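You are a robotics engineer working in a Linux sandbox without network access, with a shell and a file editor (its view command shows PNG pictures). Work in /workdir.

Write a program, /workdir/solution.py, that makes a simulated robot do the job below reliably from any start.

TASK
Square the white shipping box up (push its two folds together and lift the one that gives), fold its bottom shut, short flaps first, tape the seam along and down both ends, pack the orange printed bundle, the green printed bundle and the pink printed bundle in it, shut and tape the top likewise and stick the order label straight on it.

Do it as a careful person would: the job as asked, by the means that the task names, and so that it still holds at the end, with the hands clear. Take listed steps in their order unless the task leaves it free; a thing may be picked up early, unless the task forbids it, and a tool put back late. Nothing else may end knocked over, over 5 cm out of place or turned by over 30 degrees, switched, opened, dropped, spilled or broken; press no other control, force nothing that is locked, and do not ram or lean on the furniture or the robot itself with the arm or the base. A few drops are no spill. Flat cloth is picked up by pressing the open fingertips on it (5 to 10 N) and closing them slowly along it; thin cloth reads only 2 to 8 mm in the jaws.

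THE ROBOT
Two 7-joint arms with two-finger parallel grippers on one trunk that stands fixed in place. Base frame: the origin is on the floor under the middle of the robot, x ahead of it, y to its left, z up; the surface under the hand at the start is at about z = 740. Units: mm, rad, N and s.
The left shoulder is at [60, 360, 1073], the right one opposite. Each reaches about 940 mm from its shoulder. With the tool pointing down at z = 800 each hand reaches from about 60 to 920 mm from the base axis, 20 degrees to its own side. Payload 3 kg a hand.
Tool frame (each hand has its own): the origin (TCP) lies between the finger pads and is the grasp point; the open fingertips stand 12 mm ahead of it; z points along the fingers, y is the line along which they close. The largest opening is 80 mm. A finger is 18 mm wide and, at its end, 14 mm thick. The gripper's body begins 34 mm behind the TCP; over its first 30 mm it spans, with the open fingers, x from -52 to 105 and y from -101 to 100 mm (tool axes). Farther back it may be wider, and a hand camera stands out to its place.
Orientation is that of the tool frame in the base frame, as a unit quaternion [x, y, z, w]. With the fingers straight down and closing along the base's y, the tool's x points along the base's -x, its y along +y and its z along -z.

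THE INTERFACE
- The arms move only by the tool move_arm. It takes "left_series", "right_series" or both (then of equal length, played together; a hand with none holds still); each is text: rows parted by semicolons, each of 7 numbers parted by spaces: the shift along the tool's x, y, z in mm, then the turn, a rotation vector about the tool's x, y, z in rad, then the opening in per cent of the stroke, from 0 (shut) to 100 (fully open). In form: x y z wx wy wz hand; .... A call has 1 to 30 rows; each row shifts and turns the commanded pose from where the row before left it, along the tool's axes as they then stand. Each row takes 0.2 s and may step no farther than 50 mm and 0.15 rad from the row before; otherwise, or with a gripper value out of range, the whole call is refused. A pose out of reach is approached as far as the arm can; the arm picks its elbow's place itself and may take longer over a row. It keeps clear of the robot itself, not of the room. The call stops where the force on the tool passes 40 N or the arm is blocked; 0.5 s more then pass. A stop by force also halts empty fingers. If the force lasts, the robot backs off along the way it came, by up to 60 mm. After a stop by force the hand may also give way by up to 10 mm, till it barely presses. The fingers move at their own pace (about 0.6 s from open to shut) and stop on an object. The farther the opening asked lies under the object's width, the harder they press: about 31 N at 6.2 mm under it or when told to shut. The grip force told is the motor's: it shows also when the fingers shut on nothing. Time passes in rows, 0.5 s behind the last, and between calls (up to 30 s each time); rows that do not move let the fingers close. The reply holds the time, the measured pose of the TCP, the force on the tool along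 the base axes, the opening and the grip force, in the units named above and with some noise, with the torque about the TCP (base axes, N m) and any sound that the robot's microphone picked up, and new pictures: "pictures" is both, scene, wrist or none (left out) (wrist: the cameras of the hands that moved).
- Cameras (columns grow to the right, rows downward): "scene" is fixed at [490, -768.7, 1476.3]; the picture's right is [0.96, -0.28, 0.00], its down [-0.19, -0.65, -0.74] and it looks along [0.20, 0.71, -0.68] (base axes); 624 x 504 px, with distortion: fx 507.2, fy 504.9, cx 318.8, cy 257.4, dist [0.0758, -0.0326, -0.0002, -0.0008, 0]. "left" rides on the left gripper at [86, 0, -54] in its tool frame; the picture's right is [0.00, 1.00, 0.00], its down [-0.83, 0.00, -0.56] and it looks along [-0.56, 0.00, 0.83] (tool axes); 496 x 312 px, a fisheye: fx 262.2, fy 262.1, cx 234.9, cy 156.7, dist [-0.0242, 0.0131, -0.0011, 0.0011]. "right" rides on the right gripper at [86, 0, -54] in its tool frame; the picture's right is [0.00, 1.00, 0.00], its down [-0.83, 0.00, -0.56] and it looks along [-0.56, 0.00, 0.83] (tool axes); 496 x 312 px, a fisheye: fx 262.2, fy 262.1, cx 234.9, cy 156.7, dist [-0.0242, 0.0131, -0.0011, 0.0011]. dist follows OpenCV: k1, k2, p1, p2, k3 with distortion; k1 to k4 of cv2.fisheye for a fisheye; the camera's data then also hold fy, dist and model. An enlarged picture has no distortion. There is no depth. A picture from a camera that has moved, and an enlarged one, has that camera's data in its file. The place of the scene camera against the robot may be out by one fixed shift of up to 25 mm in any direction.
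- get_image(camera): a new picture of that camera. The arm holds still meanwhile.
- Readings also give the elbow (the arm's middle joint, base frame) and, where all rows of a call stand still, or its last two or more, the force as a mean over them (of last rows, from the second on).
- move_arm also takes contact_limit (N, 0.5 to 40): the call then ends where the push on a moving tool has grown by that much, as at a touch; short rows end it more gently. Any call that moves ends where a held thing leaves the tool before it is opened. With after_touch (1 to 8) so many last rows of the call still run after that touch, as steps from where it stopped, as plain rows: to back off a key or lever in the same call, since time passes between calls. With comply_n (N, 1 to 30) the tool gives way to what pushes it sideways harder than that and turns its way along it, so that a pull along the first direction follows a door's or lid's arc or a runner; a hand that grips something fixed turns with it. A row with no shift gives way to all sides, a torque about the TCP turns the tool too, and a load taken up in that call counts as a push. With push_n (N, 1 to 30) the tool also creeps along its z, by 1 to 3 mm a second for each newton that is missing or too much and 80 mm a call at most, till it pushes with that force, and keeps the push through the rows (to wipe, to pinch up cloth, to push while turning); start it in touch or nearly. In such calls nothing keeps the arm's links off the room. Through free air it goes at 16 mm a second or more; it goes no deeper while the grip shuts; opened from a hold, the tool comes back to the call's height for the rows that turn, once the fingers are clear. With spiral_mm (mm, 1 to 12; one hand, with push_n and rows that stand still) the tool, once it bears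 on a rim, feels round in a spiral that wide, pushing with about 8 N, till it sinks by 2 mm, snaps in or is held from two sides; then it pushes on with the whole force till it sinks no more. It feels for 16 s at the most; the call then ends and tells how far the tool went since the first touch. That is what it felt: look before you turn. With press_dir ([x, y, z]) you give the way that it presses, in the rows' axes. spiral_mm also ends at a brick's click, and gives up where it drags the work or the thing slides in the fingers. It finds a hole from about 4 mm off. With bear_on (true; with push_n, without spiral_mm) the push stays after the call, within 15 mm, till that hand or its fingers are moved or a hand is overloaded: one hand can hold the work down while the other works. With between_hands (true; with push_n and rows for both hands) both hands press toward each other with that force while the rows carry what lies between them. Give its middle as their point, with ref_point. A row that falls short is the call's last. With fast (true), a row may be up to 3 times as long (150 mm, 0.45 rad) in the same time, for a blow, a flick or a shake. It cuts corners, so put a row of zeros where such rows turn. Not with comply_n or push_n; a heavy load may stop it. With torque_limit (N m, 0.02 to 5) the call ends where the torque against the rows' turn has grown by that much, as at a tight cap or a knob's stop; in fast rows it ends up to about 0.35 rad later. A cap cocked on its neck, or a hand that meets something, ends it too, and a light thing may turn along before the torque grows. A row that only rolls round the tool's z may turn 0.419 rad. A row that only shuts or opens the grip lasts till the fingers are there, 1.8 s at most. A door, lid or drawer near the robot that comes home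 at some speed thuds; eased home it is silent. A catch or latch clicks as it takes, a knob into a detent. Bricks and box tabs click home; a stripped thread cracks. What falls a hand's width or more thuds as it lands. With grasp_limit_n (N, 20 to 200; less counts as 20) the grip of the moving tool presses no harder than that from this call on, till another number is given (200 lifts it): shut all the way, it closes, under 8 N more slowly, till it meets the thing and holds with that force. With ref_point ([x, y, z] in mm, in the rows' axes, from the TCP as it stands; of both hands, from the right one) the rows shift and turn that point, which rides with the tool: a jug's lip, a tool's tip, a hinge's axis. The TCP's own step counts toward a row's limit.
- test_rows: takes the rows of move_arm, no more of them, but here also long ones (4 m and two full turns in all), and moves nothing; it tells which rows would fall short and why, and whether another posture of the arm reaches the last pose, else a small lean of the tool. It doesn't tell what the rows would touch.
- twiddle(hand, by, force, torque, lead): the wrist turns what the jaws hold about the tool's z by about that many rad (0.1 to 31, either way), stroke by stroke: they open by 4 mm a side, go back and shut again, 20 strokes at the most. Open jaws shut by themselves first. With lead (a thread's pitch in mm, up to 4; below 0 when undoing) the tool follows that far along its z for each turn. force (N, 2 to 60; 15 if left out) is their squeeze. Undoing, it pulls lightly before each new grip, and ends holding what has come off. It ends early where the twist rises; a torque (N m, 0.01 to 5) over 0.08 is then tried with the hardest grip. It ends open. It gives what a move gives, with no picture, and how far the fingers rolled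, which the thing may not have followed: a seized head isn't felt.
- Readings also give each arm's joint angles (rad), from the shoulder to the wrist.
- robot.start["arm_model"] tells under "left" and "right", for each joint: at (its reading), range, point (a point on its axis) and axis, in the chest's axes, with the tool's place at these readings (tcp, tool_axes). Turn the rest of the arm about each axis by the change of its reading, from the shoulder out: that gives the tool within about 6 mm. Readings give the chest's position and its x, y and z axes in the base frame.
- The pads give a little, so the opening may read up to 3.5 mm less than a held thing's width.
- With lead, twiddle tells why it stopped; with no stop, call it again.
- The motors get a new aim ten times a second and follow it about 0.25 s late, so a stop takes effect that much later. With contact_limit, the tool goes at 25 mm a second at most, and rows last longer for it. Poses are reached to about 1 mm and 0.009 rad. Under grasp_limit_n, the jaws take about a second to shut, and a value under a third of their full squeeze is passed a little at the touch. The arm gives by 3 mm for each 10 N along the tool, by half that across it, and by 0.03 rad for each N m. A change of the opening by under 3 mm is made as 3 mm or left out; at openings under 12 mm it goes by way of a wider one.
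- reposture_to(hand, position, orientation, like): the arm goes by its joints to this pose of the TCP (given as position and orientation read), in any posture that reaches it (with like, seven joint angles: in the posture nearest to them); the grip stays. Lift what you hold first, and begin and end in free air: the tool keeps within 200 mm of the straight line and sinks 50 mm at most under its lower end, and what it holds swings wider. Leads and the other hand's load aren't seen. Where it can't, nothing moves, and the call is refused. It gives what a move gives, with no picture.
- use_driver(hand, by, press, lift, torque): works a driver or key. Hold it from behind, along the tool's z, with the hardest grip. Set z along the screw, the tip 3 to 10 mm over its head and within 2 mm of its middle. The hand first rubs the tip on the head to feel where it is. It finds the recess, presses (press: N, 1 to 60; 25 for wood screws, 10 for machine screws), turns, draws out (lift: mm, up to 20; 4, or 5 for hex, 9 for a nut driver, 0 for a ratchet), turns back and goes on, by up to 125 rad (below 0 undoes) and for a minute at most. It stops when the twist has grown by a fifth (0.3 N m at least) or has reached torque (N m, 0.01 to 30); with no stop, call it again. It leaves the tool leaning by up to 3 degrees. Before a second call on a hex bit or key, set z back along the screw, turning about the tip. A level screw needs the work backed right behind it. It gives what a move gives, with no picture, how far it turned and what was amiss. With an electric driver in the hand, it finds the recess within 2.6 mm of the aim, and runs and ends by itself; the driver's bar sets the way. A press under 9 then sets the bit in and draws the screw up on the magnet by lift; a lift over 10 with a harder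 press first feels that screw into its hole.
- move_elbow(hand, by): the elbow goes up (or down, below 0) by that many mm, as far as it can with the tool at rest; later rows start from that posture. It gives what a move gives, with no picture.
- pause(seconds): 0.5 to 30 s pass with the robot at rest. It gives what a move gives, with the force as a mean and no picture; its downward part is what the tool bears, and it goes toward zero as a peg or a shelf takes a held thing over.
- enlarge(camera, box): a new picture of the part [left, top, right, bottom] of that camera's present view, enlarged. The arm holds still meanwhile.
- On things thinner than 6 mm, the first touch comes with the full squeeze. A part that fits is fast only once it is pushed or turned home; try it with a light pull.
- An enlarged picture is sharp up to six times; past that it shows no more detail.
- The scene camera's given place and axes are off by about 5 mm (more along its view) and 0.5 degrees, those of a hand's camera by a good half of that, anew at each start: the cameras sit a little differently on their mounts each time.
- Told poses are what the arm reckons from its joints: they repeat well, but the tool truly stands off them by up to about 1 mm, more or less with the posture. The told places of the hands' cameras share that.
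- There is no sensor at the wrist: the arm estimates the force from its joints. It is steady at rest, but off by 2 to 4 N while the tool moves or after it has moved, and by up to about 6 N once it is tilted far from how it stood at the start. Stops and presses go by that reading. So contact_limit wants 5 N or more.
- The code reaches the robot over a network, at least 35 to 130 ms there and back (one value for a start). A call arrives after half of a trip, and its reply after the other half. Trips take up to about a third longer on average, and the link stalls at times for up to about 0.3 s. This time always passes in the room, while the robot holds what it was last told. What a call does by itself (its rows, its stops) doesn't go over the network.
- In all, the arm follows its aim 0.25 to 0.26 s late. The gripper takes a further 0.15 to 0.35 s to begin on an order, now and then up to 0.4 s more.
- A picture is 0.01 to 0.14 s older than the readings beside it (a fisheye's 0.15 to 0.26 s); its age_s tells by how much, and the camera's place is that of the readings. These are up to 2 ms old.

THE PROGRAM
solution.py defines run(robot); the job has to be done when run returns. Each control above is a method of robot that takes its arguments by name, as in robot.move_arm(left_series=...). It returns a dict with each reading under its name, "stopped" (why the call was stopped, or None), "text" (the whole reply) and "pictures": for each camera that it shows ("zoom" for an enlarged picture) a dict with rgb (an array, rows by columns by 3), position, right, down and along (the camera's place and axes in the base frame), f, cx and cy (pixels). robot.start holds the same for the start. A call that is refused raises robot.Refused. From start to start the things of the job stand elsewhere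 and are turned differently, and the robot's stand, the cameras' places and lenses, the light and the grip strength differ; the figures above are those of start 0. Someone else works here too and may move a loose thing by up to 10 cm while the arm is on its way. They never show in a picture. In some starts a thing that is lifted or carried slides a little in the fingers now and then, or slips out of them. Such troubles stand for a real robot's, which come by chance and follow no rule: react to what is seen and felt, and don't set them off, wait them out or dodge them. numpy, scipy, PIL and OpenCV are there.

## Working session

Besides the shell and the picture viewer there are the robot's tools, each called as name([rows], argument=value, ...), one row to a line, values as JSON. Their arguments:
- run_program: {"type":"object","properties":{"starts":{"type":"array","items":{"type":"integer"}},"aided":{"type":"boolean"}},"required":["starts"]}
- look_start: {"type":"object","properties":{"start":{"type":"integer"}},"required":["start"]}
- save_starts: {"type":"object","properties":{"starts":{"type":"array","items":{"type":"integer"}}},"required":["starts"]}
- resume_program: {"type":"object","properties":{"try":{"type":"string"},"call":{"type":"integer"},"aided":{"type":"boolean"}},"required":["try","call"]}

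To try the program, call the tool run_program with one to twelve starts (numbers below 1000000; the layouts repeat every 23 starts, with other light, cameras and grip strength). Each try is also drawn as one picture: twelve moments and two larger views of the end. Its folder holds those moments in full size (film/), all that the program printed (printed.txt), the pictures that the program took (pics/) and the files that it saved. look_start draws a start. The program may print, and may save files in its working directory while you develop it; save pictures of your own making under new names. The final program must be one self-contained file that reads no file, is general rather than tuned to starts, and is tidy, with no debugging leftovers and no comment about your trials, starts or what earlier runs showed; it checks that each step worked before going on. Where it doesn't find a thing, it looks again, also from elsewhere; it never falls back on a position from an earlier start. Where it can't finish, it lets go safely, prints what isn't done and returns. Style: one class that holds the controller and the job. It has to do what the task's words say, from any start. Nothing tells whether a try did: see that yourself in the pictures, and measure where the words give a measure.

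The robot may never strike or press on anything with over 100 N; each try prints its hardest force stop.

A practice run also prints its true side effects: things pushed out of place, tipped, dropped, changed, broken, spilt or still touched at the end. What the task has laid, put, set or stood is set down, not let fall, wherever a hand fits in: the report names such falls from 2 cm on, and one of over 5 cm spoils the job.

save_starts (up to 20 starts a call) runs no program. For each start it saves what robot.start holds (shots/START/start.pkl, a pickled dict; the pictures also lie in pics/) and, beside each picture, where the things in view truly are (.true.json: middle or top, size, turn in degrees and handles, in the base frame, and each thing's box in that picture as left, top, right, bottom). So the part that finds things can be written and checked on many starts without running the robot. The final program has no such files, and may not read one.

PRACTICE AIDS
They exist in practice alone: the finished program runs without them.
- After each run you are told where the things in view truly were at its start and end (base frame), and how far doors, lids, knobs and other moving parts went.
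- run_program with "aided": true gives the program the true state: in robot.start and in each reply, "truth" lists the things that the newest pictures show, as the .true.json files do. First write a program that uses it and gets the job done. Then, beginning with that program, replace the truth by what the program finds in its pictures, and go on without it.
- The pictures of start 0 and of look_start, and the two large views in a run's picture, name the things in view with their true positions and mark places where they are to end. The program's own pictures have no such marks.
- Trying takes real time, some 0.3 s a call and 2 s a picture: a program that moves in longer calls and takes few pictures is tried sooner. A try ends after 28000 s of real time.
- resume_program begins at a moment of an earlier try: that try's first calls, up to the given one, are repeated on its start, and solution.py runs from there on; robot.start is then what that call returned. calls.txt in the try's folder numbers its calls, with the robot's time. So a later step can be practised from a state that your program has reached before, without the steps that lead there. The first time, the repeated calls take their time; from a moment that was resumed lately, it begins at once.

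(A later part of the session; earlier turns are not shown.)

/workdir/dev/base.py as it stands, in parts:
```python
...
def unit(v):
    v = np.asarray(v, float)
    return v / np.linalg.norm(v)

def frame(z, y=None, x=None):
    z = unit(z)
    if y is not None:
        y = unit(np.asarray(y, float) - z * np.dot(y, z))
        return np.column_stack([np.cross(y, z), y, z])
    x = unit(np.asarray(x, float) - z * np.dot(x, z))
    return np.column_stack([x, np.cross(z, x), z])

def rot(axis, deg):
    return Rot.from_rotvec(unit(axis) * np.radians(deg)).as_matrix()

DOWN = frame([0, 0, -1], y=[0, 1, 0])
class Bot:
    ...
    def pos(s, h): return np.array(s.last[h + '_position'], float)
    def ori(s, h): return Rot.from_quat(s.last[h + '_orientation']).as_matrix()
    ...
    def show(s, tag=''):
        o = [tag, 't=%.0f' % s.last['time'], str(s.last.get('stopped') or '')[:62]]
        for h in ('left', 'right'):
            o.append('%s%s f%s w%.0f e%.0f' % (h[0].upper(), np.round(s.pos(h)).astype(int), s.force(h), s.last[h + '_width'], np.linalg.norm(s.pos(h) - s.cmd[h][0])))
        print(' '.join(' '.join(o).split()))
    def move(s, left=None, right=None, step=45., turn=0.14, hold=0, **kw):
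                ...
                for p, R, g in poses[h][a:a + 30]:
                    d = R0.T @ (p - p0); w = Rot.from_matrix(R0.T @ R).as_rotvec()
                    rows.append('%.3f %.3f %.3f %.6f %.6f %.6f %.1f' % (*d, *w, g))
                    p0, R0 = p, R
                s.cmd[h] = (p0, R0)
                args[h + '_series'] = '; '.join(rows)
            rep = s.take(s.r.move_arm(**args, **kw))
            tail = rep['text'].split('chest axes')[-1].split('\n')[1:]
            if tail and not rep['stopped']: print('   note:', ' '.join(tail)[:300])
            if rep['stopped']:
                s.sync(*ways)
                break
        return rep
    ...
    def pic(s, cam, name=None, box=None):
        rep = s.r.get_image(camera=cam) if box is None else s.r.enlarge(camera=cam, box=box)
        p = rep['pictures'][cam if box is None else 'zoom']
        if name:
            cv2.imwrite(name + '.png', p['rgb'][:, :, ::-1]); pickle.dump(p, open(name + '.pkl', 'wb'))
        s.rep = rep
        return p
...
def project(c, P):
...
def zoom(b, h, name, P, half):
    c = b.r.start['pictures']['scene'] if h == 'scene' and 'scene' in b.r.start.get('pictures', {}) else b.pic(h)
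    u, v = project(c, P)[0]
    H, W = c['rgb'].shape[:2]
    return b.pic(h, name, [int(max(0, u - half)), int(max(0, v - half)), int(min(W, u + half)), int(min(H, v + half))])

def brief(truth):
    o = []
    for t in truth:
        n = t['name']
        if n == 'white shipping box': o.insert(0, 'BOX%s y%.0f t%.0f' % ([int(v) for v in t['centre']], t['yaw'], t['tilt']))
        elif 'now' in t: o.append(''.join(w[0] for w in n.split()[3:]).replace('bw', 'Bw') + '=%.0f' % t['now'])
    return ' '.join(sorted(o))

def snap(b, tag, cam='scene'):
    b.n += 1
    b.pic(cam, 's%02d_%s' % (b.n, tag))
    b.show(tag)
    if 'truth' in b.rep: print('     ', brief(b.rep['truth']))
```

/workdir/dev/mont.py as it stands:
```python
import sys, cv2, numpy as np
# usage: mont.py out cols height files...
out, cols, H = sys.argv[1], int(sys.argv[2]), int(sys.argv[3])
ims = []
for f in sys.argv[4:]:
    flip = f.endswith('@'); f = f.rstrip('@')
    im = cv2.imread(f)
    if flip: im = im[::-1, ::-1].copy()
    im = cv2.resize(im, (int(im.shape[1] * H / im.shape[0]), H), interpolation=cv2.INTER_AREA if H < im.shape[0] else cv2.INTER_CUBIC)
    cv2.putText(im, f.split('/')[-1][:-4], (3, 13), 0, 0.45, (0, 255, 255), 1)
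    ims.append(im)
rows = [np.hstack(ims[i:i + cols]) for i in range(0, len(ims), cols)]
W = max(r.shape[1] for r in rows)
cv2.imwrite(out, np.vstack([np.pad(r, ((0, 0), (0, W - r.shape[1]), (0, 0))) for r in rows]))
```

```bash
cd /workdir && cat >> dev/base.py <<'EOF'

def rays(c, uv):
    uv = np.atleast_2d(np.asarray(uv, float))
    K = np.array([[c['f'], 0, c['cx']], [0, c.get('fy', c['f']), c['cy']], [0, 0, 1]])
    m = c.get('model')
    if m == 'fisheye': n = cv2.fisheye.undistortPoints(uv[:, None], K, np.asarray(c['dist'], float))[:, 0]
    else: n = cv2.undistortPoints(uv[:, None], K, np.asarray(c['dist'], float) if m else None)[:, 0]
    d = n[:, :1] * c['right'] + n[:, 1:] * c['down'] + c['along']
    return d / np.linalg.norm(d, axis=1, keepdims=True)

def on_plane(c, uv, z):
    d = rays(c, uv)
    return c['position'] + d * ((z - c['position'][2]) / d[:, 2:])

def triangulate(obs):
    A = np.zeros((3, 3)); v = np.zeros(3)
    for c, uv in obs:
        d = rays(c, uv)[0]; M = np.eye(3) - np.outer(d, d); A += M; v += M @ c['position']
    return np.linalg.solve(A, v)

def ortho(c, origin, ex, ey, nx, ny):
    g = np.asarray(origin, float) + np.arange(nx)[None, :, None] * np.asarray(ex, float) + np.arange(ny)[:, None, None] * np.asarray(ey, float)
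    uv = project(c, g.reshape(-1, 3)).reshape(ny, nx, 2).astype(np.float32)
    return cv2.remap(c['rgb'], uv[..., 0], uv[..., 1], cv2.INTER_LINEAR)
EOF
cat > dev/t1.py <<'EOF'
exec(open('/workdir/dev/base.py').read())
L = lambda n: pickle.load(open('/workdir/runs/' + n + '.pkl', 'rb'))
g0, g1, g2, g3, gun = [L('003_start0/' + n) for n in ('g0', 'g1', 'g2', 'g3', 'gun')]
s = 496 / 450
print('roller top', triangulate([(g0, np.array([140, 334]) * s), (g1, np.array([734 - 450, 397]) * s)]))
print('blade tip top', triangulate([(g0, np.array([252, 296]) * s), (g1, np.array([733 - 450, 301]) * s)]))
print('blade root top', triangulate([(g0, np.array([205, 272]) * s), (g1, np.array([675 - 450, 325]) * s)]))
gz = L('002_start0/gun_z')
out = []
for c, z in ((gz, 793), (gz, 783), (gz, 742)):
    im = ortho(c, [580, -240, z], [0.4, 0, 0], [0, -0.4, 0], 850, 420)[:, :, ::-1].copy()
    for x in range(600, 921, 20):
        cv2.line(im, (int((x - 580) / .4), 0), (int((x - 580) / .4), 420), (90, 160, 90), 1); cv2.putText(im, str(x), (int((x - 580) / .4) - 12, 10), 0, .35, (0, 255, 255))
    for y in range(-260, -401, -20):
        cv2.line(im, (0, int((-240 - y) / .4)), (850, int((-240 - y) / .4)), (90, 160, 90), 1); cv2.putText(im, str(y), (0, int((-240 - y) / .4)), 0, .35, (0, 255, 255))
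    out.append(im)
cv2.imwrite('/tmp/m.png', np.vstack(out))
sc = pickle.load(open('shots/0/start.pkl', 'rb'))['pictures']['scene']
print('table', on_plane(sc, [[203, 132], [297, 503], [402, 106], [623, 340]], 740))
EOF
python3 dev/t1.py
```

```text
roller top [ 887.2 -370.7  797. ]
blade tip top [ 875.1 -345.2  795.9]
blade root top [ 866.9 -355.3  796.2]
table [[ 538.7  618.8  740. ]
 [ 543.  -475.8  740. ]
 [1161.5  613.3  740. ]
 [1174.7 -358.5  740. ]]
```

View /tmp/m.png

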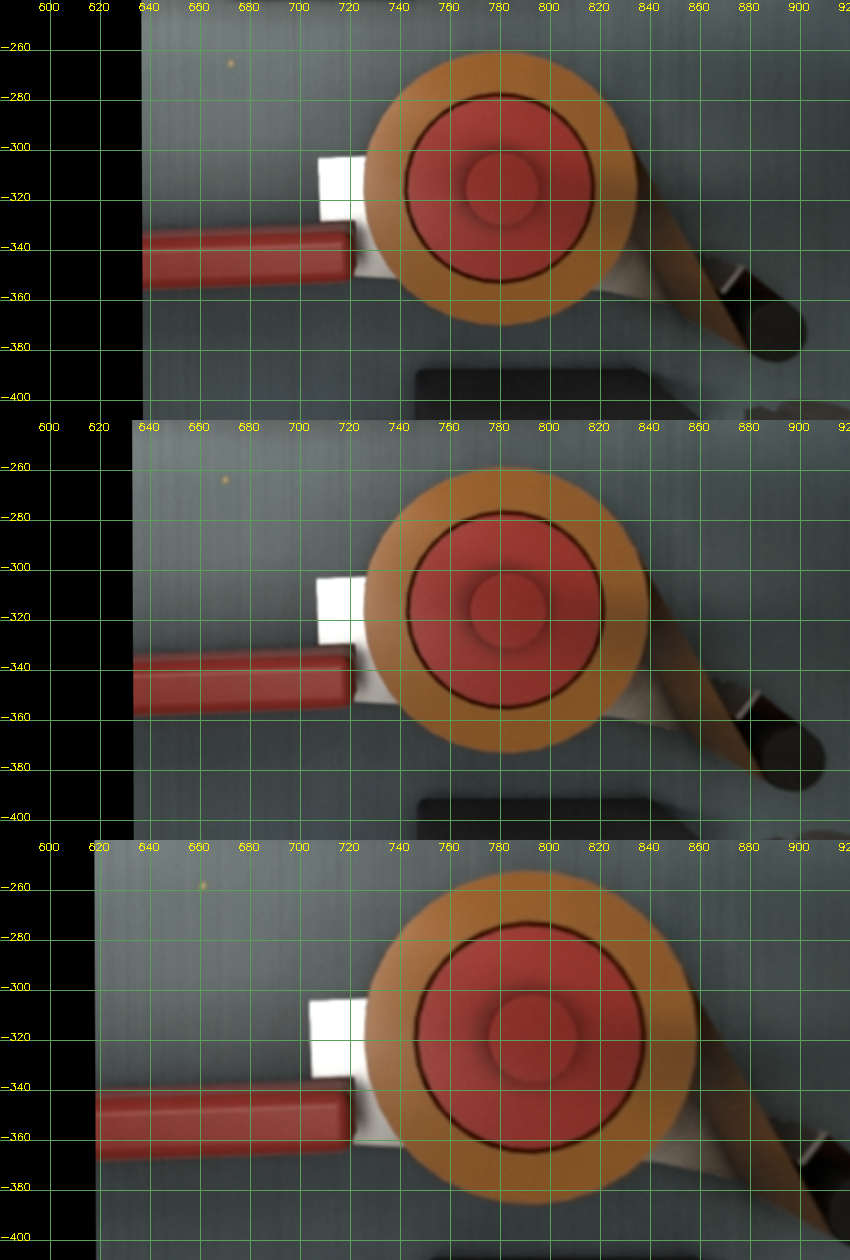

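```bash
cd /workdir && cat > dev/e1.py <<'EOF'
def gun_truth(b, cam='scene'):
    b.pic(cam)
    for t in b.rep['truth']:
        if t['name'] == 'red tape gun': print('   gun', t['centre'], t['yaw'], t['tilt'], t['handles'], t['size'])
def run(robot):
    b = Bot(robot)
    Rg = rot([0, 0, 1], 2)
    H = np.array([649, -347, 769.]); G = H + Rg @ [50, 0, 0]
    R = Rg @ DOWN
    RL = frame([0.3, 0, -1], x=[0, 1, 0])
    b.move(right=[(G + [0, 0, 100], R, 60), (G,)], left=[([703, 170, 850], RL, 50), ([703, 170, 772],)]); b.show()
    b.move(right=(G, R, 0), hold=5); b.show('grip'); print(b.last['right_gripper_force'])
    b.move(left=([703, 170, 757],), step=5)
    b.move(right=(G + [0, 0, 60],), step=10, hold=2); snap(b, 'lift'); gun_truth(b); print(b.last['right_ft_torque'])
    b.move(right=([600, -250, 1000],), step=30)
    way = [(None, rot([0, 0, 1], a) @ R) for a in (45, 90)]
    Rw = frame([1, 0, 0], x=[0, 0, 1])
    b.move(right=way + [([640, -200, 1030], frame([0.7, 0, -0.7], x=[0.7, 0, 0.7])), ([680, -190, 1020], Rw)], hold=2); snap(b, 'work'); gun_truth(b)
    print(b.last['right_joint angles'], b.last['right_ft_torque'], b.last['text'].split('\n')[-3])
EOF
cat dev/base.py dev/e1.py > solution.py
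```

```text
(no output)
```

run_program(starts=[0], aided=true)

```text
start 0: the program ran to its end; ended at 20 s after 11 calls; force stops 1, the hardest at 40 N; side effects: order box left is still touched; tape gun is still touched; picture: runs/009_start0/film.png
truly, at the start (base frame, mm): white shipping box middle [703.0, 70.0, 742.0], turned -90.0 degrees; orange printed bundle middle [728.0, 265.0, 754.0], turned 1.0 degrees; white shipping box inside top [663.0, 70.0, 823.0], turned -90.0 degrees; green printed bundle middle [734.0, 340.0, 754.0], turned -1.0 degrees; pink printed bundle middle [692.0, 502.0, 754.0], turned 147.0 degrees; order label middle [773.0, -465.0, 815.0], turned -90.0 degrees; white shipping box right bottom flap middle [621.0, -145.0, 745.0], turned to -0.0 degrees (shut 90.0, open 0.0); white shipping box right wall middle [703.0, -145.0, 745.0], turned to 2.0 degrees (shut 90.0, open 0.0); red tape gun middle [742.0, -326.0, 769.0], turned 2.0 degrees; white shipping box back bottom flap middle [617.0, -90.0, 751.0], turned to 0.0 degrees (shut 90.0, open 0.0); white shipping box back wall middle [703.0, -90.0, 751.0], turned to 178.0 degrees (shut 90.0, open 0.0); white shipping box right top flap middle [785.0, -145.0, 745.0], turned to -0.0 degrees (shut 90.0, open 0.0); white shipping box back top flap middle [789.0, -90.0, 751.0], turned to 0.0 degrees (shut 90.0, open 0.0); white shipping box left bottom flap middle [621.0, 125.0, 748.0], turned to 0.0 degrees (shut 90.0, open 0.0); label feeder middle [799.0, -465.0, 777.0], turned -90.0 degrees; white shipping box left wall middle [703.0, 125.0, 748.0], turned to 2.0 degrees (shut 90.0, open 0.0)
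truly, at the end (base frame, mm): white shipping box middle [704.0, 69.0, 742.0], turned -90.0 degrees; orange printed bundle middle [728.0, 265.0, 754.0], turned 1.0 degrees; white shipping box inside top [664.0, 69.0, 823.0], turned -90.0 degrees; green printed bundle middle [734.0, 340.0, 754.0], turned -1.0 degrees; pink printed bundle middle [692.0, 502.0, 754.0], turned 147.0 degrees; order label middle [773.0, -465.0, 815.0], turned -90.0 degrees; white shipping box left wall middle [704.0, 124.0, 748.0], turned to 2.0 degrees (shut 90.0, open 0.0); red tape gun middle [691.0, -208.0, 980.0], turned 59.0 degrees; white shipping box left bottom flap middle [621.0, 124.0, 748.0], turned to 0.0 degrees (shut 90.0, open 0.0); white shipping box left top flap middle [786.0, 124.0, 748.0], turned to 0.0 degrees (shut 90.0, open 0.0); white shipping box front bottom flap middle [617.0, 69.0, 742.0], turned to 0.1 degrees (shut 90.0, open 0.0); white shipping box front top flap middle [790.0, 69.0, 742.0], turned to -0.0 degrees (shut 90.0, open 0.0); white shipping box back wall middle [703.0, -91.0, 751.0], turned to 178.0 degrees (shut 90.0, open 0.0); white shipping box back bottom flap middle [617.0, -91.0, 751.0], turned to 0.0 degrees (shut 90.0, open 0.0); white shipping box back top flap middle [790.0, -91.0, 751.0], turned to 0.0 degrees (shut 90.0, open 0.0); white shipping box right wall middle [703.0, -146.0, 745.0], turned to 2.0 degrees (shut 90.0, open 0.0)
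truly, parts that move: white shipping box right bottom flap turns from 90 (shut) to 0 (open) degrees: -0 at the start, -0 to -0 on the way, -0 at the end; white shipping box right wall turns from 90 (shut) to 0 (open) degrees: 2 at the start, 2 to 2 on the way, 2 at the end; white shipping box back bottom flap turns from 90 (shut) to 0 (open) degrees: 0 at the start, 0 to 0 on the way, 0 at the end; white shipping box back wall turns from 90 (shut) to 0 (open) degrees: 178 at the start, 178 to 178 on the way, 178 at the end; white shipping box right top flap turns from 90 (shut) to 0 (open) degrees: -0 at the start, -0 to -0 on the way, -0 at the end; white shipping box back top flap turns from 90 (shut) to 0 (open) degrees: 0 at the start, 0 to 0 on the way, 0 at the end; white shipping box left bottom flap turns from 90 (shut) to 0 (open) degrees: 0 at the start, 0 to 0 on the way, 0 at the end; white shipping box left wall turns from 90 (shut) to 0 (open) degrees: 2 at the start, 2 to 2 on the way, 2 at the end
t=4 stopped in row 15 (right hand): the force on the tool passed i L[703 170 780] f[ 0.7 1.3 -0.1] w40 e0 R[ 700 -345 780] f[ 2. -0.7 0.5] w48 e0
   note: stops so far: 1, the hardest at 40 N
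grip t=6 L[703 170 781] f[0.5 1. 0.3] w40 e1 R[ 701 -345 779] f[-3. -0.7 19.1] w22 e10
31.4
   note: stops so far: 1, the hardest at 40 N
   note: stops so far: 1, the hardest at 40 N
lift t=9 L[704 170 768] f[-4.5 6.2 19.9] w40 e11 R[ 698 -346 829] f[ 1.1 -0.7 -4.7] w22 e1
      BOX[703, 70, 742] y-90 t0 Bw=178 btf=0 fbf=0 ftf=-0 lbf=0 ltf=0 lw=2 rbf=-0
   gun [739.0, -326.0, 819.0] 3.0 1 [[646.0, -348.0, 820.0]] [307.0, 125.0, 58.0]
[-0.01, 0.36, -0.15]
   note: stops so far: 1, the hardest at 40 N
   note: stops so far: 1, the hardest at 40 N
   note: stops so far: 1, the hardest at 40 N
work t=20 L[704 169 768] f[-2.5 4.9 19.1] w40 e11 R[ 681 -192 1021] f[-2.9 -0.3 -9.2] w22 e2
      BOX[704, 69, 742] y-90 t0 Bw=178 bbf=0 btf=0 fbf=0 ftf=-0 lbf=0 ltf=0 lw=2 rw=2
   gun [691.0, -208.0, 979.0] 60.0 90 [[690.0, -192.0, 1073.0]] [307.0, 125.0, 58.0]
[0.141, 0.204, 0.199, 2.304, -2.742, 0.981, -0.264] [0.27, -0.77, -0.18] chest position: [-0.3, -0.3, 1073.1]
```

```bash
cd /workdir && sed -i "s/            if tail and not rep\['stopped'\]: print/            tail = [t for t in tail if not t.startswith('stops so far')]\n            if tail and not rep['stopped']: print/" dev/base.py && cat >> dev/base.py <<'EOF'

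def gun_truth(b, cam='scene'):
    for t in b.rep['truth']:
        if t['name'] == 'red tape gun': print('   gun', t['centre'], t['yaw'], t['tilt'], t['handles'], 'in tool', b.ori('right').T @ (np.array(t['handles'][0]) - b.pos('right')), b.ori('right').T @ (np.array(t['centre']) - b.pos('right')))
        elif 'tape' in t['name']: print('   ', t)
EOF
cat > dev/e1.py <<'EOF'
def run(robot):
    b = Bot(robot)
    Rg = rot([0, 0, 1], 2)
    H = np.array([649, -347, 769.]); G = H + Rg @ [35, 0, 0]
    R = Rg @ DOWN
    RL = frame([0.3, 0, -1], x=[0, 1, 0])
    b.move(right=[(G + [0, 0, 100], R, 60), (G + [0, 0, 30],)], left=[([703, 170, 850], RL, 50), ([703, 170, 772],)]); b.show()
    b.move(right=(G,), step=5, contact_limit=8); b.show()
    b.move(right=(G, R, 0), hold=5); b.show('grip')
    b.move(left=([703, 170, 757],), step=5)
    b.move(right=(G + [0, 0, 60],), step=10, hold=2); snap(b, 'lift'); gun_truth(b)
    b.move(right=([600, -250, 1000],), step=30)
    way = [(None, rot([0, 0, 1], a) @ R) for a in (45, 90)]
    Rw = frame([1, 0, 0], x=[0, 0, 1])
    r = np.array([-200, -33, 0.])
    def at(y, z, lean):
        Q = rot([1, 0, 0], -lean) @ Rw
        return (np.array([703, y, z]) - Q @ r, Q)
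    b.move(right=way + [([640, -200, 1030], frame([0.7, 0, -0.7], x=[0.7, 0, 0.7])), at(-190, 800, 0), at(-190, 775, 0)], hold=2); snap(b, 'work'); gun_truth(b)
    for z in [768, 765, 763, 761]:
        b.move(right=at(-190, z, 0), step=2, hold=2); b.show('z%d' % z)
    for y in [-185, -175, -150, -100, -60]:
        b.move(right=at(y, 761, 0), step=5); b.show('y%d' % y); print(b.last['right_ft_torque'])
    snap(b, 'drawn'); gun_truth(b)
    zoom(b, 'scene', 'z1', [703, -120, 760], 70)
    for lean in [-20, -35, -45, -50, -55, -60]:
        b.move(right=at(-60, 761, lean), step=10, turn=0.04, hold=2); b.show('lean%d' % lean); print(b.last['right_ft_torque'])
    snap(b, 'cut'); gun_truth(b)
    for z in [770, 790, 830]:
        b.move(right=at(-50, z, -60), step=5, hold=2); b.show('up')
    snap(b, 'up'); gun_truth(b)
    zoom(b, 'scene', 'z2', [703, -120, 760], 70)
EOF
cat dev/base.py dev/e1.py > solution.py
```

```text
(no output)
```

run_program(starts=[0], aided=true)

```text
start 0: the program ran to its end; ended at 54 s after 33 calls; force stops 0; side effects: order box left is still touched; tape gun is still touched; picture: runs/010_start0/film.png
truly, at the start (base frame, mm): white shipping box middle [703.0, 70.0, 742.0], turned -90.0 degrees; orange printed bundle middle [728.0, 265.0, 754.0], turned 1.0 degrees; white shipping box inside top [663.0, 70.0, 823.0], turned -90.0 degrees; green printed bundle middle [734.0, 340.0, 754.0], turned -1.0 degrees; pink printed bundle middle [692.0, 502.0, 754.0], turned 147.0 degrees; order label middle [773.0, -465.0, 815.0], turned -90.0 degrees; white shipping box right bottom flap middle [621.0, -145.0, 745.0], turned to -0.0 degrees (shut 90.0, open 0.0); white shipping box right wall middle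 [703.0, -145.0, 745.0], turned to 2.0 degrees (shut 90.0, open 0.0); red tape gun middle [742.0, -326.0, 769.0], turned 2.0 degrees; white shipping box back bottom flap middle [617.0, -90.0, 751.0], turned to 0.0 degrees (shut 90.0, open 0.0); white shipping box back wall middle [703.0, -90.0, 751.0], turned to 178.0 degrees (shut 90.0, open 0.0); white shipping box right top flap middle [785.0, -145.0, 745.0], turned to -0.0 degrees (shut 90.0, open 0.0); white shipping box back top flap middle [789.0, -90.0, 751.0], turned to 0.0 degrees (shut 90.0, open 0.0); white shipping box left bottom flap middle [621.0, 125.0, 748.0], turned to 0.0 degrees (shut 90.0, open 0.0); label feeder middle [799.0, -465.0, 777.0], turned -90.0 degrees; white shipping box left wall middle [703.0, 125.0, 748.0], turned to 2.0 degrees (shut 90.0, open 0.0)
truly, at the end (base frame, mm): white shipping box middle [704.0, 69.0, 742.0], turned -90.0 degrees; orange printed bundle middle [728.0, 265.0, 754.0], turned 1.0 degrees; white shipping box inside top [664.0, 70.0, 823.0], turned -90.0 degrees; green printed bundle middle [734.0, 340.0, 754.0], turned -1.0 degrees; pink printed bundle middle [692.0, 502.0, 754.0], turned 147.0 degrees; order label middle [773.0, -465.0, 815.0], turned -90.0 degrees; white shipping box left wall middle [704.0, 125.0, 748.0], turned to 2.0 degrees (shut 90.0, open 0.0); red tape gun middle [703.0, -203.0, 860.0], turned 90.0 degrees; white shipping box left top flap middle [787.0, 124.0, 748.0], turned to 0.0 degrees (shut 90.0, open 0.0); white shipping box left bottom flap middle [622.0, 125.0, 748.0], turned to 0.0 degrees (shut 90.0, open 0.0); white shipping box front top flap middle [790.0, 69.0, 742.0], turned to 0.1 degrees (shut 90.0, open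 0.0); white shipping box front bottom flap middle [618.0, 70.0, 742.0], turned to 0.1 degrees (shut 90.0, open 0.0); white shipping box right wall middle [703.0, -146.0, 745.0], turned to 2.0 degrees (shut 90.0, open 0.0); white shipping box right top flap middle [786.0, -146.0, 745.0], turned to 0.0 degrees (shut 90.0, open 0.0); white shipping box right bottom flap middle [621.0, -145.0, 745.0], turned to 0.0 degrees (shut 90.0, open 0.0); white shipping box back wall middle [703.0, -90.0, 751.0], turned to 178.0 degrees (shut 90.0, open 0.0)
truly, parts that move: white shipping box right bottom flap turns from 90 (shut) to 0 (open) degrees: -0 at the start, -0 to -0 on the way, 0 at the end; white shipping box right wall turns from 90 (shut) to 0 (open) degrees: 2 at the start, 2 to 2 on the way, 2 at the end; white shipping box back bottom flap turns from 90 (shut) to 0 (open) degrees: 0 at the start, 0 to 0 on the way, 0 at the end; white shipping box back wall turns from 90 (shut) to 0 (open) degrees: 178 at the start, 178 to 178 on the way, 178 at the end; white shipping box right top flap turns from 90 (shut) to 0 (open) degrees: -0 at the start, -0 to -0 on the way, 0 at the end; white shipping box back top flap turns from 90 (shut) to 0 (open) degrees: 0 at the start, 0 to 0 on the way, 0 at the end; white shipping box left bottom flap turns from 90 (shut) to 0 (open) degrees: 0 at the start, 0 to 0 on the way, 0 at the end; white shipping box left wall turns from 90 (shut) to 0 (open) degrees: 2 at the start, 2 to 2 on the way, 2 at the end
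[ 704 -223 964] f[-2. -2. -4.1] w22 e1
z761 t=28 L[705 169 768] f[-3.3 1.6 20.3] w40 e11 R[ 704 -223 964] f[-2.2 -2.3 -1.2] w22 e3
y-185 t=28 L[705 169 768] f[-3.3 1.3 20.1] w40 e11 R[ 704 -218 964] f[-2.4 -2.9 -1.2] w22 e3
[0.22, -0.82, 0.1]
y-175 t=29 L[705 169 768] f[-3.2 1.4 20.2] w40 e11 R[ 704 -207 964] f[-2.4 -2. -1.1] w22 e3
[0.28, -0.8, 0.06]
y-150 t=31 L[705 169 768] f[-3.1 1.7 20.2] w40 e11 R[ 703 -182 964] f[-2.4 -2.8 -0.7] w22 e3
[0.28, -0.8, -0.01]
y-100 t=34 L[705 169 768] f[-3. 1.5 20.1] w40 e11 R[ 703 -133 964] f[-2.2 -2.1 -0.7] w22 e3
[0.33, -0.74, 0.01]
y-60 t=36 L[705 169 768] f[-2.9 1.1 20.1] w40 e11 R[703 -93 964] f[-1.9 -3.6 -0.9] w22 e3
[0.29, -0.78, 0.25]
drawn t=36 L[705 169 768] f[-2.9 1.1 20.1] w40 e11 R[703 -93 964] f[-1.9 -3.6 -0.9] w22 e3
      BOX[704, 69, 742] y-90 t0 Bw=178 bbf=0 btf=0 fbf=0 ftf=-0 lbf=0 ltf=0 lw=2 rw=2
   gun [704.0, -110.0, 906.0] 7.0 91 [[702.0, -93.0, 1000.0]] in tool [35.9 -0.3 -0.9] [-58.1  16.9   0.8]
lean-20 t=39 L[705 169 768] f[-3. 1.4 20.2] w40 e11 R[ 703 -159 939] f[-1.6 -1.1 -6.3] w22 e2
[0.35, -0.57, 0.08]
lean-35 t=41 L[705 169 768] f[-2.9 1.4 20.2] w40 e11 R[ 703 -201 908] f[-1.8 -2.4 -5.9] w22 e2
[0.57, -0.68, 0.17]
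lean-45 t=43 L[705 169 768] f[-1.7 1.1 19.6] w39 e11 R[ 706 -225 891] f[-5.6 -4.8 15.5] w22 e12
[0.63, -0.53, 0.15]
lean-50 t=44 L[705 169 768] f[-2.5 1.3 19.8] w40 e11 R[ 707 -236 878] f[-3. -7.4 16.7] w24 e14
[0.99, -0.76, 0.36]
lean-55 t=46 L[705 169 768] f[-2.3 1.4 19.5] w39 e11 R[ 707 -245 863] f[-3.9 -7.6 20.8] w27 e15
[1.28, -0.5, 0.34]
lean-60 t=48 L[705 169 768] f[-2.4 1.5 19.5] w39 e11 R[ 708 -254 846] f[-3. -9.4 18.2] w29 e15
[1.42, -0.52, 0.18]
cut t=48 L[705 169 768] f[-2.4 1.5 19.5] w39 e11 R[ 708 -254 846] f[-3. -9.4 18.2] w29 e15
      BOX[704, 69, 742] y-90 t0 Bw=178 fbf=0 ftf=0 lbf=0 ltf=0 lw=2 rbf=0 rtf=0 rw=2
   gun [705.0, -203.0, 821.0] 93.0 90 [[710.0, -293.0, 852.0]] in tool [37.1 13.   2.1] [-56.9  -1.4  -4.2]
up t=49 L[705 169 768] f[-2.8 1.6 20. ] w40 e11 R[ 706 -242 849] f[-0.5 -6.4 5.8] w29 e8
up t=51 L[705 169 768] f[-2.8 1.6 20. ] w40 e11 R[ 704 -240 866] f[-0.9 -1.3 0.8] w24 e5
up t=54 L[705 169 768] f[-3. 1.8 20.3] w40 e11 R[ 704 -240 902] f[ -1.3 -1.6 -10.8] w22 e1
up t=54 L[705 169 768] f[-3. 1.8 20.3] w40 e11 R[ 704 -240 902] f[ -1.3 -1.6 -10.8] w22 e1
      BOX[704, 69, 742] y-90 t0 Bw=178 fbf=0 ftf=0 lbf=0 ltf=0 lw=2 rbf=0 rtf=0 rw=2
   gun [703.0, -203.0, 860.0] 90.0 90 [[703.0, -275.0, 922.0]] in tool [40.6  0.3 -0.4] [-52.8  18.   -0.6]
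```

```bash
cd /workdir/runs/010_start0; head -16 printed.txt | cut -c1-220; python3 /workdir/dev/mont.py /tmp/m.png 2 480 z1.png z2.png s03_drawn.png s04_cut.png
```

```text
t=4 L[704 170 772] f[-0.2 0.6 0.1] w40 e1 R[ 684 -345 799] f[ 0.9 -0.3 -1.2] w48 e1
t=5 L[703 170 772] f[0.3 0.7 0.7] w40 e0 R[ 685 -346 769] f[ 0.4 0.4 -0.3] w48 e1
grip t=7 L[703 170 772] f[0.2 0.8 0.8] w40 e0 R[ 684 -346 769] f[1.6 0.2 0. ] w22 e1
lift t=11 L[704 169 768] f[-5.6 3.3 20.3] w40 e11 R[ 684 -346 830] f[ 1. -0.3 -4.6] w22 e1
      BOX[704, 70, 742] y-90 t0 Bw=178 bbf=0 fbf=0 ftf=-0 lbf=0 ltf=0 lw=2 rbf=-0
   gun [741.0, -326.0, 830.0] 2.0 0 [[648.0, -346.0, 829.0]] in tool [35.8  0.7  0.6] [-57.8  17.5  -0.4]
work t=22 L[704 169 768] f[-3.8 1.7 20.5] w40 e11 R[ 703 -223 976] f[-1.7 -1.1 -9.4] w22 e1
      BOX[704, 69, 742] y-90 t0 Bw=178 fbf=0 ftf=-0 lbf=0 ltf=0 lw=2 rbf=-0 rtf=-0 rw=2
   gun [704.0, -240.0, 918.0] -10.0 91 [[702.0, -223.0, 1011.0]] in tool [35.5 -0.3 -1. ] [-57.5  16.6   0.7]
z768 t=24 L[705 169 768] f[-3.9 1.7 20.6] w40 e11 R[ 703 -223 968] f[-2.3 -1.1 -8.5] w22 e0
z765 t=25 L[705 169 768] f[-3.7 1.6 20.6] w40 e11 R[ 703 -223 965] f[-2.5 -1.6 -9. ] w22 e1
z763 t=27 L[705 169 768] f[-3.5 1.5 20.4] w40 e11 R[ 704 -223 964] f[-2. -2. -4.1] w22 e1
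z761 t=28 L[705 169 768] f[-3.3 1.6 20.3] w40 e11 R[ 704 -223 964] f[-2.2 -2.3 -1.2] w22 e3
y-185 t=28 L[705 169 768] f[-3.3 1.3 20.1] w40 e11 R[ 704 -218 964] f[-2.4 -2.9 -1.2] w22 e3
[0.22, -0.82, 0.1]
y-175 t=29 L[705 169 768] f[-3.2 1.4 20.2] w40 e11 R[ 704 -207 964] f[-2.4 -2. -1.1] w22 e3
```

View /tmp/m.png

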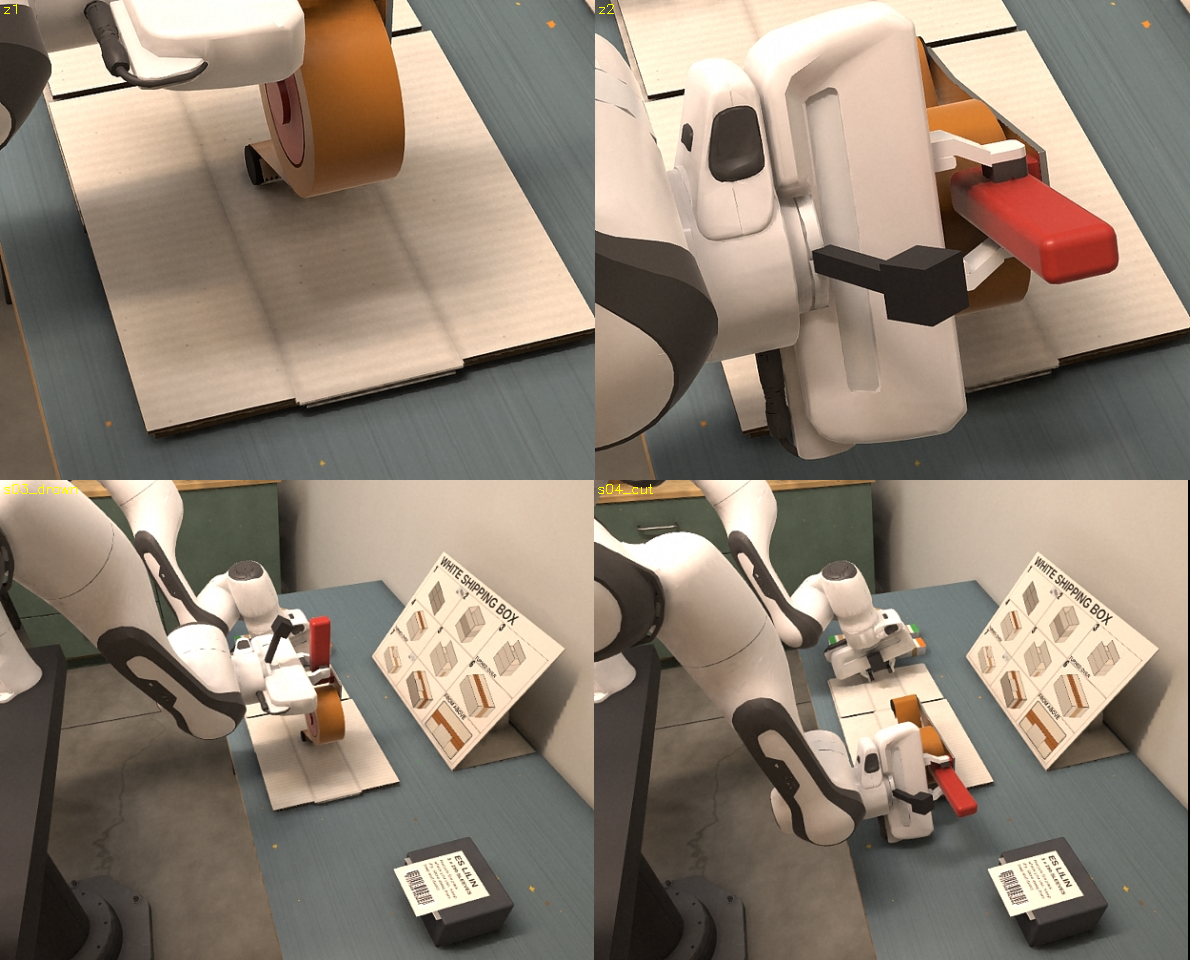

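```bash
cd /workdir && sed -n 7,11p runs/010_start0/calls.txt; cat > dev/e1.py <<'EOF'
def run(robot):
    b = Bot(robot)
    Rw = frame([1, 0, 0], x=[0, 0, 1])
    r = np.array([-200, -33, 0.])
    def at(x, y, z, lean):
        Q = rot([1, 0, 0], -lean) @ Rw
        return (np.array([x, y, z]) - Q @ r, Q)
    b.move(left=[([703, 170, 900], None, 50), ([700, 330, 950],)])
    for x, lean, z in [(703, 45, 757), (590, 30, 758), (590, -20, 758)]:
        b.move(right=[at(x, -215, 800, lean), at(x, -215, 772, lean)], hold=2); b.show('above')
        b.move(right=at(x, -215, z, lean), step=3, hold=6); b.show('pressed')
        for y in [-200, -170, -120]:
            b.move(right=at(x, y, z, lean), step=5); b.show('y%d' % y)
        b.move(right=at(x, -110, 810, lean), step=5); b.show('up')
        zoom(b, 'scene', 'z%d_%d' % (x, lean), [x, -170, 760], 70)
        print(brief(b.rep['truth']))
EOF
cat dev/base.py dev/e1.py > solution.py
```

```text
7 13.9 s move_arm
8 20.5 s move_arm
9 22.2 s move_arm
10 22.3 s get_image
11 24.1 s move_arm
```

resume_program(try="010_start0", call=10, aided=true)

```text
start 0: the program ran to its end; ended at 68 s after 22 calls; force stops 0; side effects: tape gun is still touched; picture: runs/011_start0/film.png
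truly, at the start (base frame, mm): white shipping box middle [703.0, 70.0, 742.0], turned -90.0 degrees; orange printed bundle middle [728.0, 265.0, 754.0], turned 1.0 degrees; white shipping box inside top [663.0, 70.0, 823.0], turned -90.0 degrees; green printed bundle middle [734.0, 340.0, 754.0], turned -1.0 degrees; pink printed bundle middle [692.0, 502.0, 754.0], turned 147.0 degrees; order label middle [773.0, -465.0, 815.0], turned -90.0 degrees; white shipping box right bottom flap middle [621.0, -145.0, 745.0], turned to -0.0 degrees (shut 90.0, open 0.0); white shipping box right wall middle [703.0, -145.0, 745.0], turned to 2.0 degrees (shut 90.0, open 0.0); red tape gun middle [742.0, -326.0, 769.0], turned 2.0 degrees; white shipping box back bottom flap middle [617.0, -90.0, 751.0], turned to 0.0 degrees (shut 90.0, open 0.0); white shipping box back wall middle [703.0, -90.0, 751.0], turned to 178.0 degrees (shut 90.0, open 0.0); white shipping box right top flap middle [785.0, -145.0, 745.0], turned to -0.0 degrees (shut 90.0, open 0.0); white shipping box back top flap middle [789.0, -90.0, 751.0], turned to 0.0 degrees (shut 90.0, open 0.0); white shipping box left bottom flap middle [621.0, 125.0, 748.0], turned to 0.0 degrees (shut 90.0, open 0.0); label feeder middle [799.0, -465.0, 777.0], turned -90.0 degrees; white shipping box left wall middle [703.0, 125.0, 748.0], turned to 2.0 degrees (shut 90.0, open 0.0)
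truly, at the end (base frame, mm): white shipping box middle [703.0, 70.0, 742.0], turned -90.0 degrees; orange printed bundle middle [728.0, 265.0, 754.0], turned 1.0 degrees; white shipping box inside top [664.0, 70.0, 823.0], turned -90.0 degrees; green printed bundle middle [734.0, 340.0, 754.0], turned -1.0 degrees; pink printed bundle middle [692.0, 502.0, 754.0], turned 147.0 degrees; order label middle [773.0, -465.0, 815.0], turned -90.0 degrees; red tape gun middle [590.0, -208.0, 926.0], turned 89.0 degrees; white shipping box right bottom flap middle [621.0, -145.0, 745.0], turned to -0.0 degrees (shut 90.0, open 0.0); white shipping box back bottom flap middle [617.0, -90.0, 751.0], turned to 0.4 degrees (shut 90.0, open 0.0); white shipping box right wall middle [703.0, -145.0, 745.0], turned to 2.0 degrees (shut 90.0, open 0.0); white shipping box left wall middle [703.0, 125.0, 748.0], turned to 2.0 degrees (shut 90.0, open 0.0); white shipping box back wall middle [703.0, -90.0, 751.0], turned to 178.0 degrees (shut 90.0, open 0.0); white shipping box left bottom flap middle [621.0, 125.0, 748.0], turned to 0.0 degrees (shut 90.0, open 0.0); white shipping box left top flap middle [786.0, 125.0, 748.0], turned to 0.0 degrees (shut 90.0, open 0.0); white shipping box right top flap middle [786.0, -145.0, 745.0], turned to 0.0 degrees (shut 90.0, open 0.0); white shipping box back top flap middle [790.0, -90.0, 751.0], turned to 0.0 degrees (shut 90.0, open 0.0)
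truly, parts that move: white shipping box right bottom flap turns from 90 (shut) to 0 (open) degrees: -0 at the start, -0 to -0 on the way, -0 at the end; white shipping box right wall turns from 90 (shut) to 0 (open) degrees: 2 at the start, 2 to 2 on the way, 2 at the end; white shipping box back bottom flap turns from 90 (shut) to 0 (open) degrees: 0 at the start, 0 to 0.5 on the way, 0.4 at the end; white shipping box back wall turns from 90 (shut) to 0 (open) degrees: 178 at the start, 178 to 178 on the way, 178 at the end; white shipping box right top flap turns from 90 (shut) to 0 (open) degrees: -0 at the start, -0 to -0 on the way, 0 at the end; white shipping box back top flap turns from 90 (shut) to 0 (open) degrees: 0 at the start, 0 to 0 on the way, 0 at the end; white shipping box left bottom flap turns from 90 (shut) to 0 (open) degrees: 0 at the start, 0 to 0 on the way, 0 at the end; white shipping box left wall turns from 90 (shut) to 0 (open) degrees: 2 at the start, 2 to 2 on the way, 2 at the end
above t=27 L[697 331 939] f[-0.7 1.3 -0.3] w40 e11 R[703 -96 937] f[-1.6 -1.9 -9.4] w22 e1
pressed t=30 L[697 331 940] f[-0.8 1.4 -0.2] w40 e11 R[703 -96 923] f[-1.7 -1.8 -5.7] w22 e2
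y-200 t=31 L[697 331 940] f[-0.9 1.3 -0.2] w40 e11 R[703 -82 923] f[-2.2 -2.6 -5.5] w22 e1
y-170 t=33 L[697 331 940] f[-0.8 1.3 -0.1] w40 e11 R[703 -51 923] f[-2.3 -1.9 -1.9] w22 e2
y-120 t=36 L[697 331 940] f[-0.9 1.3 -0.3] w40 e11 R[703 -3 924] f[-2. -3.4 -1.7] w22 e2
up t=38 L[697 331 939] f[-0.5 1.6 -0.9] w40 e11 R[703 7 975] f[ -1.7 -1.4 -10.1] w22 e1
BOX[703, 70, 742] y-90 t0 Bw=178 bbf=0 btf=0 fbf=0 ftf=-0 lbf=0 ltf=0 lw=2 rw=2
above t=40 L[697 331 940] f[-0.5 1. -1. ] w40 e11 R[ 590 -145 962] f[-1.6 -2.8 -8.6] w22 e1
pressed t=43 L[697 331 940] f[-0.5 0.9 -1.1] w40 e11 R[ 590 -145 949] f[-1.6 -1.7 -8.5] w22 e2
y-200 t=44 L[697 331 940] f[-0.2 0.8 -0.6] w40 e11 R[ 590 -130 949] f[-1.6 -1.9 -7. ] w22 e2
y-170 t=46 L[697 331 940] f[-0.2 1. -0.7] w40 e11 R[ 589 -100 949] f[-1.4 -1.4 -4.3] w22 e2
y-120 t=49 L[697 331 940] f[-0.2 0.9 -0.6] w40 e11 R[590 -50 950] f[-0.2 -3.2 -0.6] w22 e3
up t=52 L[697 331 940] f[-0.2 1. -0.7] w40 e11 R[ 590 -41 1000] f[ -1.7 0. -10.2] w22 e2
BOX[703, 70, 742] y-90 t0 Bw=178 bbf=0 btf=0 fbf=0 lbf=0 ltf=0 lw=2 rbf=-0 rw=2
above t=56 L[697 331 940] f[ 0.1 0.3 -0.5] w40 e11 R[ 590 -316 949] f[-2. -1.2 -8.8] w22 e2
pressed t=59 L[697 331 940] f[ 0.3 0.2 -0.6] w40 e11 R[ 590 -317 935] f[-1.6 -1.8 -8.1] w22 e3
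y-200 t=60 L[697 331 940] f[ 0.2 0.2 -0.5] w40 e11 R[ 590 -302 935] f[-2.2 -3.1 -6.8] w22 e2
y-170 t=62 L[697 331 940] f[-0.2 -0.1 -0.4] w40 e11 R[ 590 -272 936] f[-1.3 -2.3 -5.6] w22 e3
y-120 t=65 L[697 331 940] f[-0.2 0.4 -0.4] w40 e11 R[ 590 -222 936] f[-2.9 -2.8 -2.2] w22 e3
up t=68 L[697 331 940] f[-0.2 0.6 0. ] w40 e11 R[ 590 -211 987] f[-2.9 -1.3 -9.2] w22 e2
BOX[703, 70, 742] y-90 t0 Bw=178 bbf=0 btf=0 lbf=0 ltf=0 lw=2 rbf=-0 rtf=0 rw=2
```

```bash
cd /workdir/runs/011_start0; python3 /workdir/dev/mont.py /tmp/m.png 3 380 z703_45.png z590_30.png z590_-20.png
```

```text
(no output)
```

View /tmp/m.png

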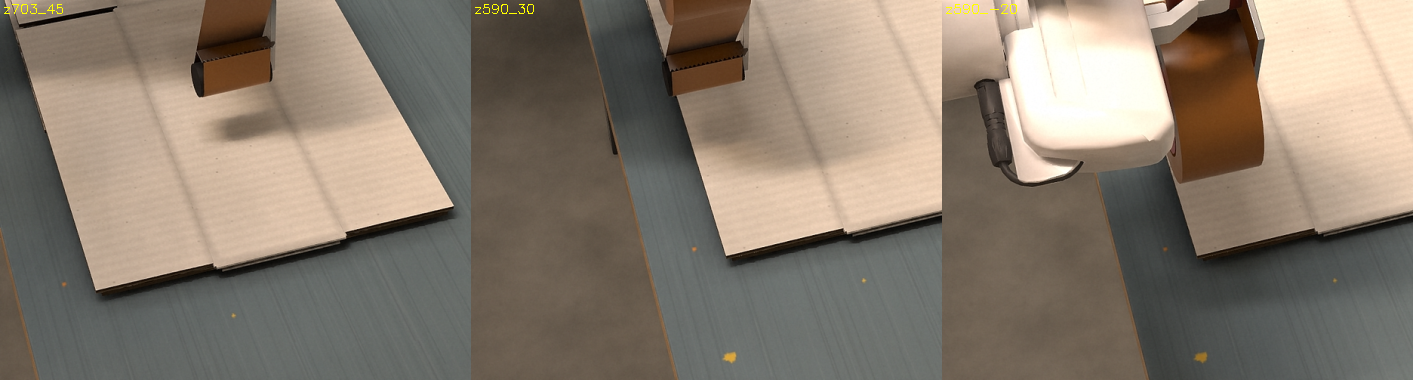

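```bash
cd /workdir && cat > dev/e1.py <<'EOF'
def run(robot):
    b = Bot(robot)
    Q = rot([0, 0, 1], 5.3); u = Q[:, 1]; n = Q[:, 0]; up = Q[:, 2]
    RL = Q @ frame([0, 0, -1], x=[0, 1, 0]); RR = Q @ rot([0, 1, 0], -10) @ frame([0, 0, -1], x=[0, -1, 0])
    B = np.array([673.5, 74, 743.]) - 135 * u
    def hands(al, be, pre, ll=0, lr=0):
        a, c = np.radians(al), np.radians(be); w = 3.4 * np.sin((a + c) / 2) * 1.2
        A = B + 270 * (np.cos(a) * u + np.sin(a) * up); C = B + 160 * (-np.cos(c) * u + np.sin(c) * up) - 12 * n
        d = unit(A - C)
        L, R = rot(n, -ll) @ RL, rot(n, lr) @ RR
        return (A + (w - pre) * d + L @ [9, 0, -10], L, 0), (C - (w - pre) * d + R @ [9, 0, -7 - 3 * min(1, be / 10)], R, 0)
    def go(seq, step=8):
        hs = [hands(*q) for q in seq]
        b.move(left=[h[0] for h in hs], right=[h[1] for h in hs], step=step, hold=1)
    l, r = hands(0, 2, -8)
    b.move(left=[(b.pos('left') + 40 * up,), (l[0] + 50 * up, l[1], 0), l], right=[(None,), (r[0] + 80 * up, r[1], 0), r]); snap(b, 'down')
    go([(0, 2, 10)], 3); snap(b, 'push')
    go([(0, 6, 10), (0, 12, 9), (0, 20, 6)], 4); snap(b, 'lift')
    go([(5, 25, 4), (10, 30, 3), (15, 35, 3)]); snap(b, 't50')
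    go([(20, 40, 3, 5), (25, 45, 3, 10)]); snap(b, 't70')
    go([(30, 50, 3, 12), (35, 55, 3, 15)]); snap(b, 't90')
    go([(30, 50, 2, 12), (25, 45, 2, 10)]); snap(b, 't70')
    go([(20, 40, 2, 5), (15, 35, 2, 0)]); snap(b, 't50')
    go([(5, 35, 2, 0), (0, 30, 2, 0)]); snap(b, 't30')
    go([(0, 30, -20)]); snap(b, 'free')
EOF
cat dev/base.py dev/e1.py > solution.py
```

```text
(no output)
```

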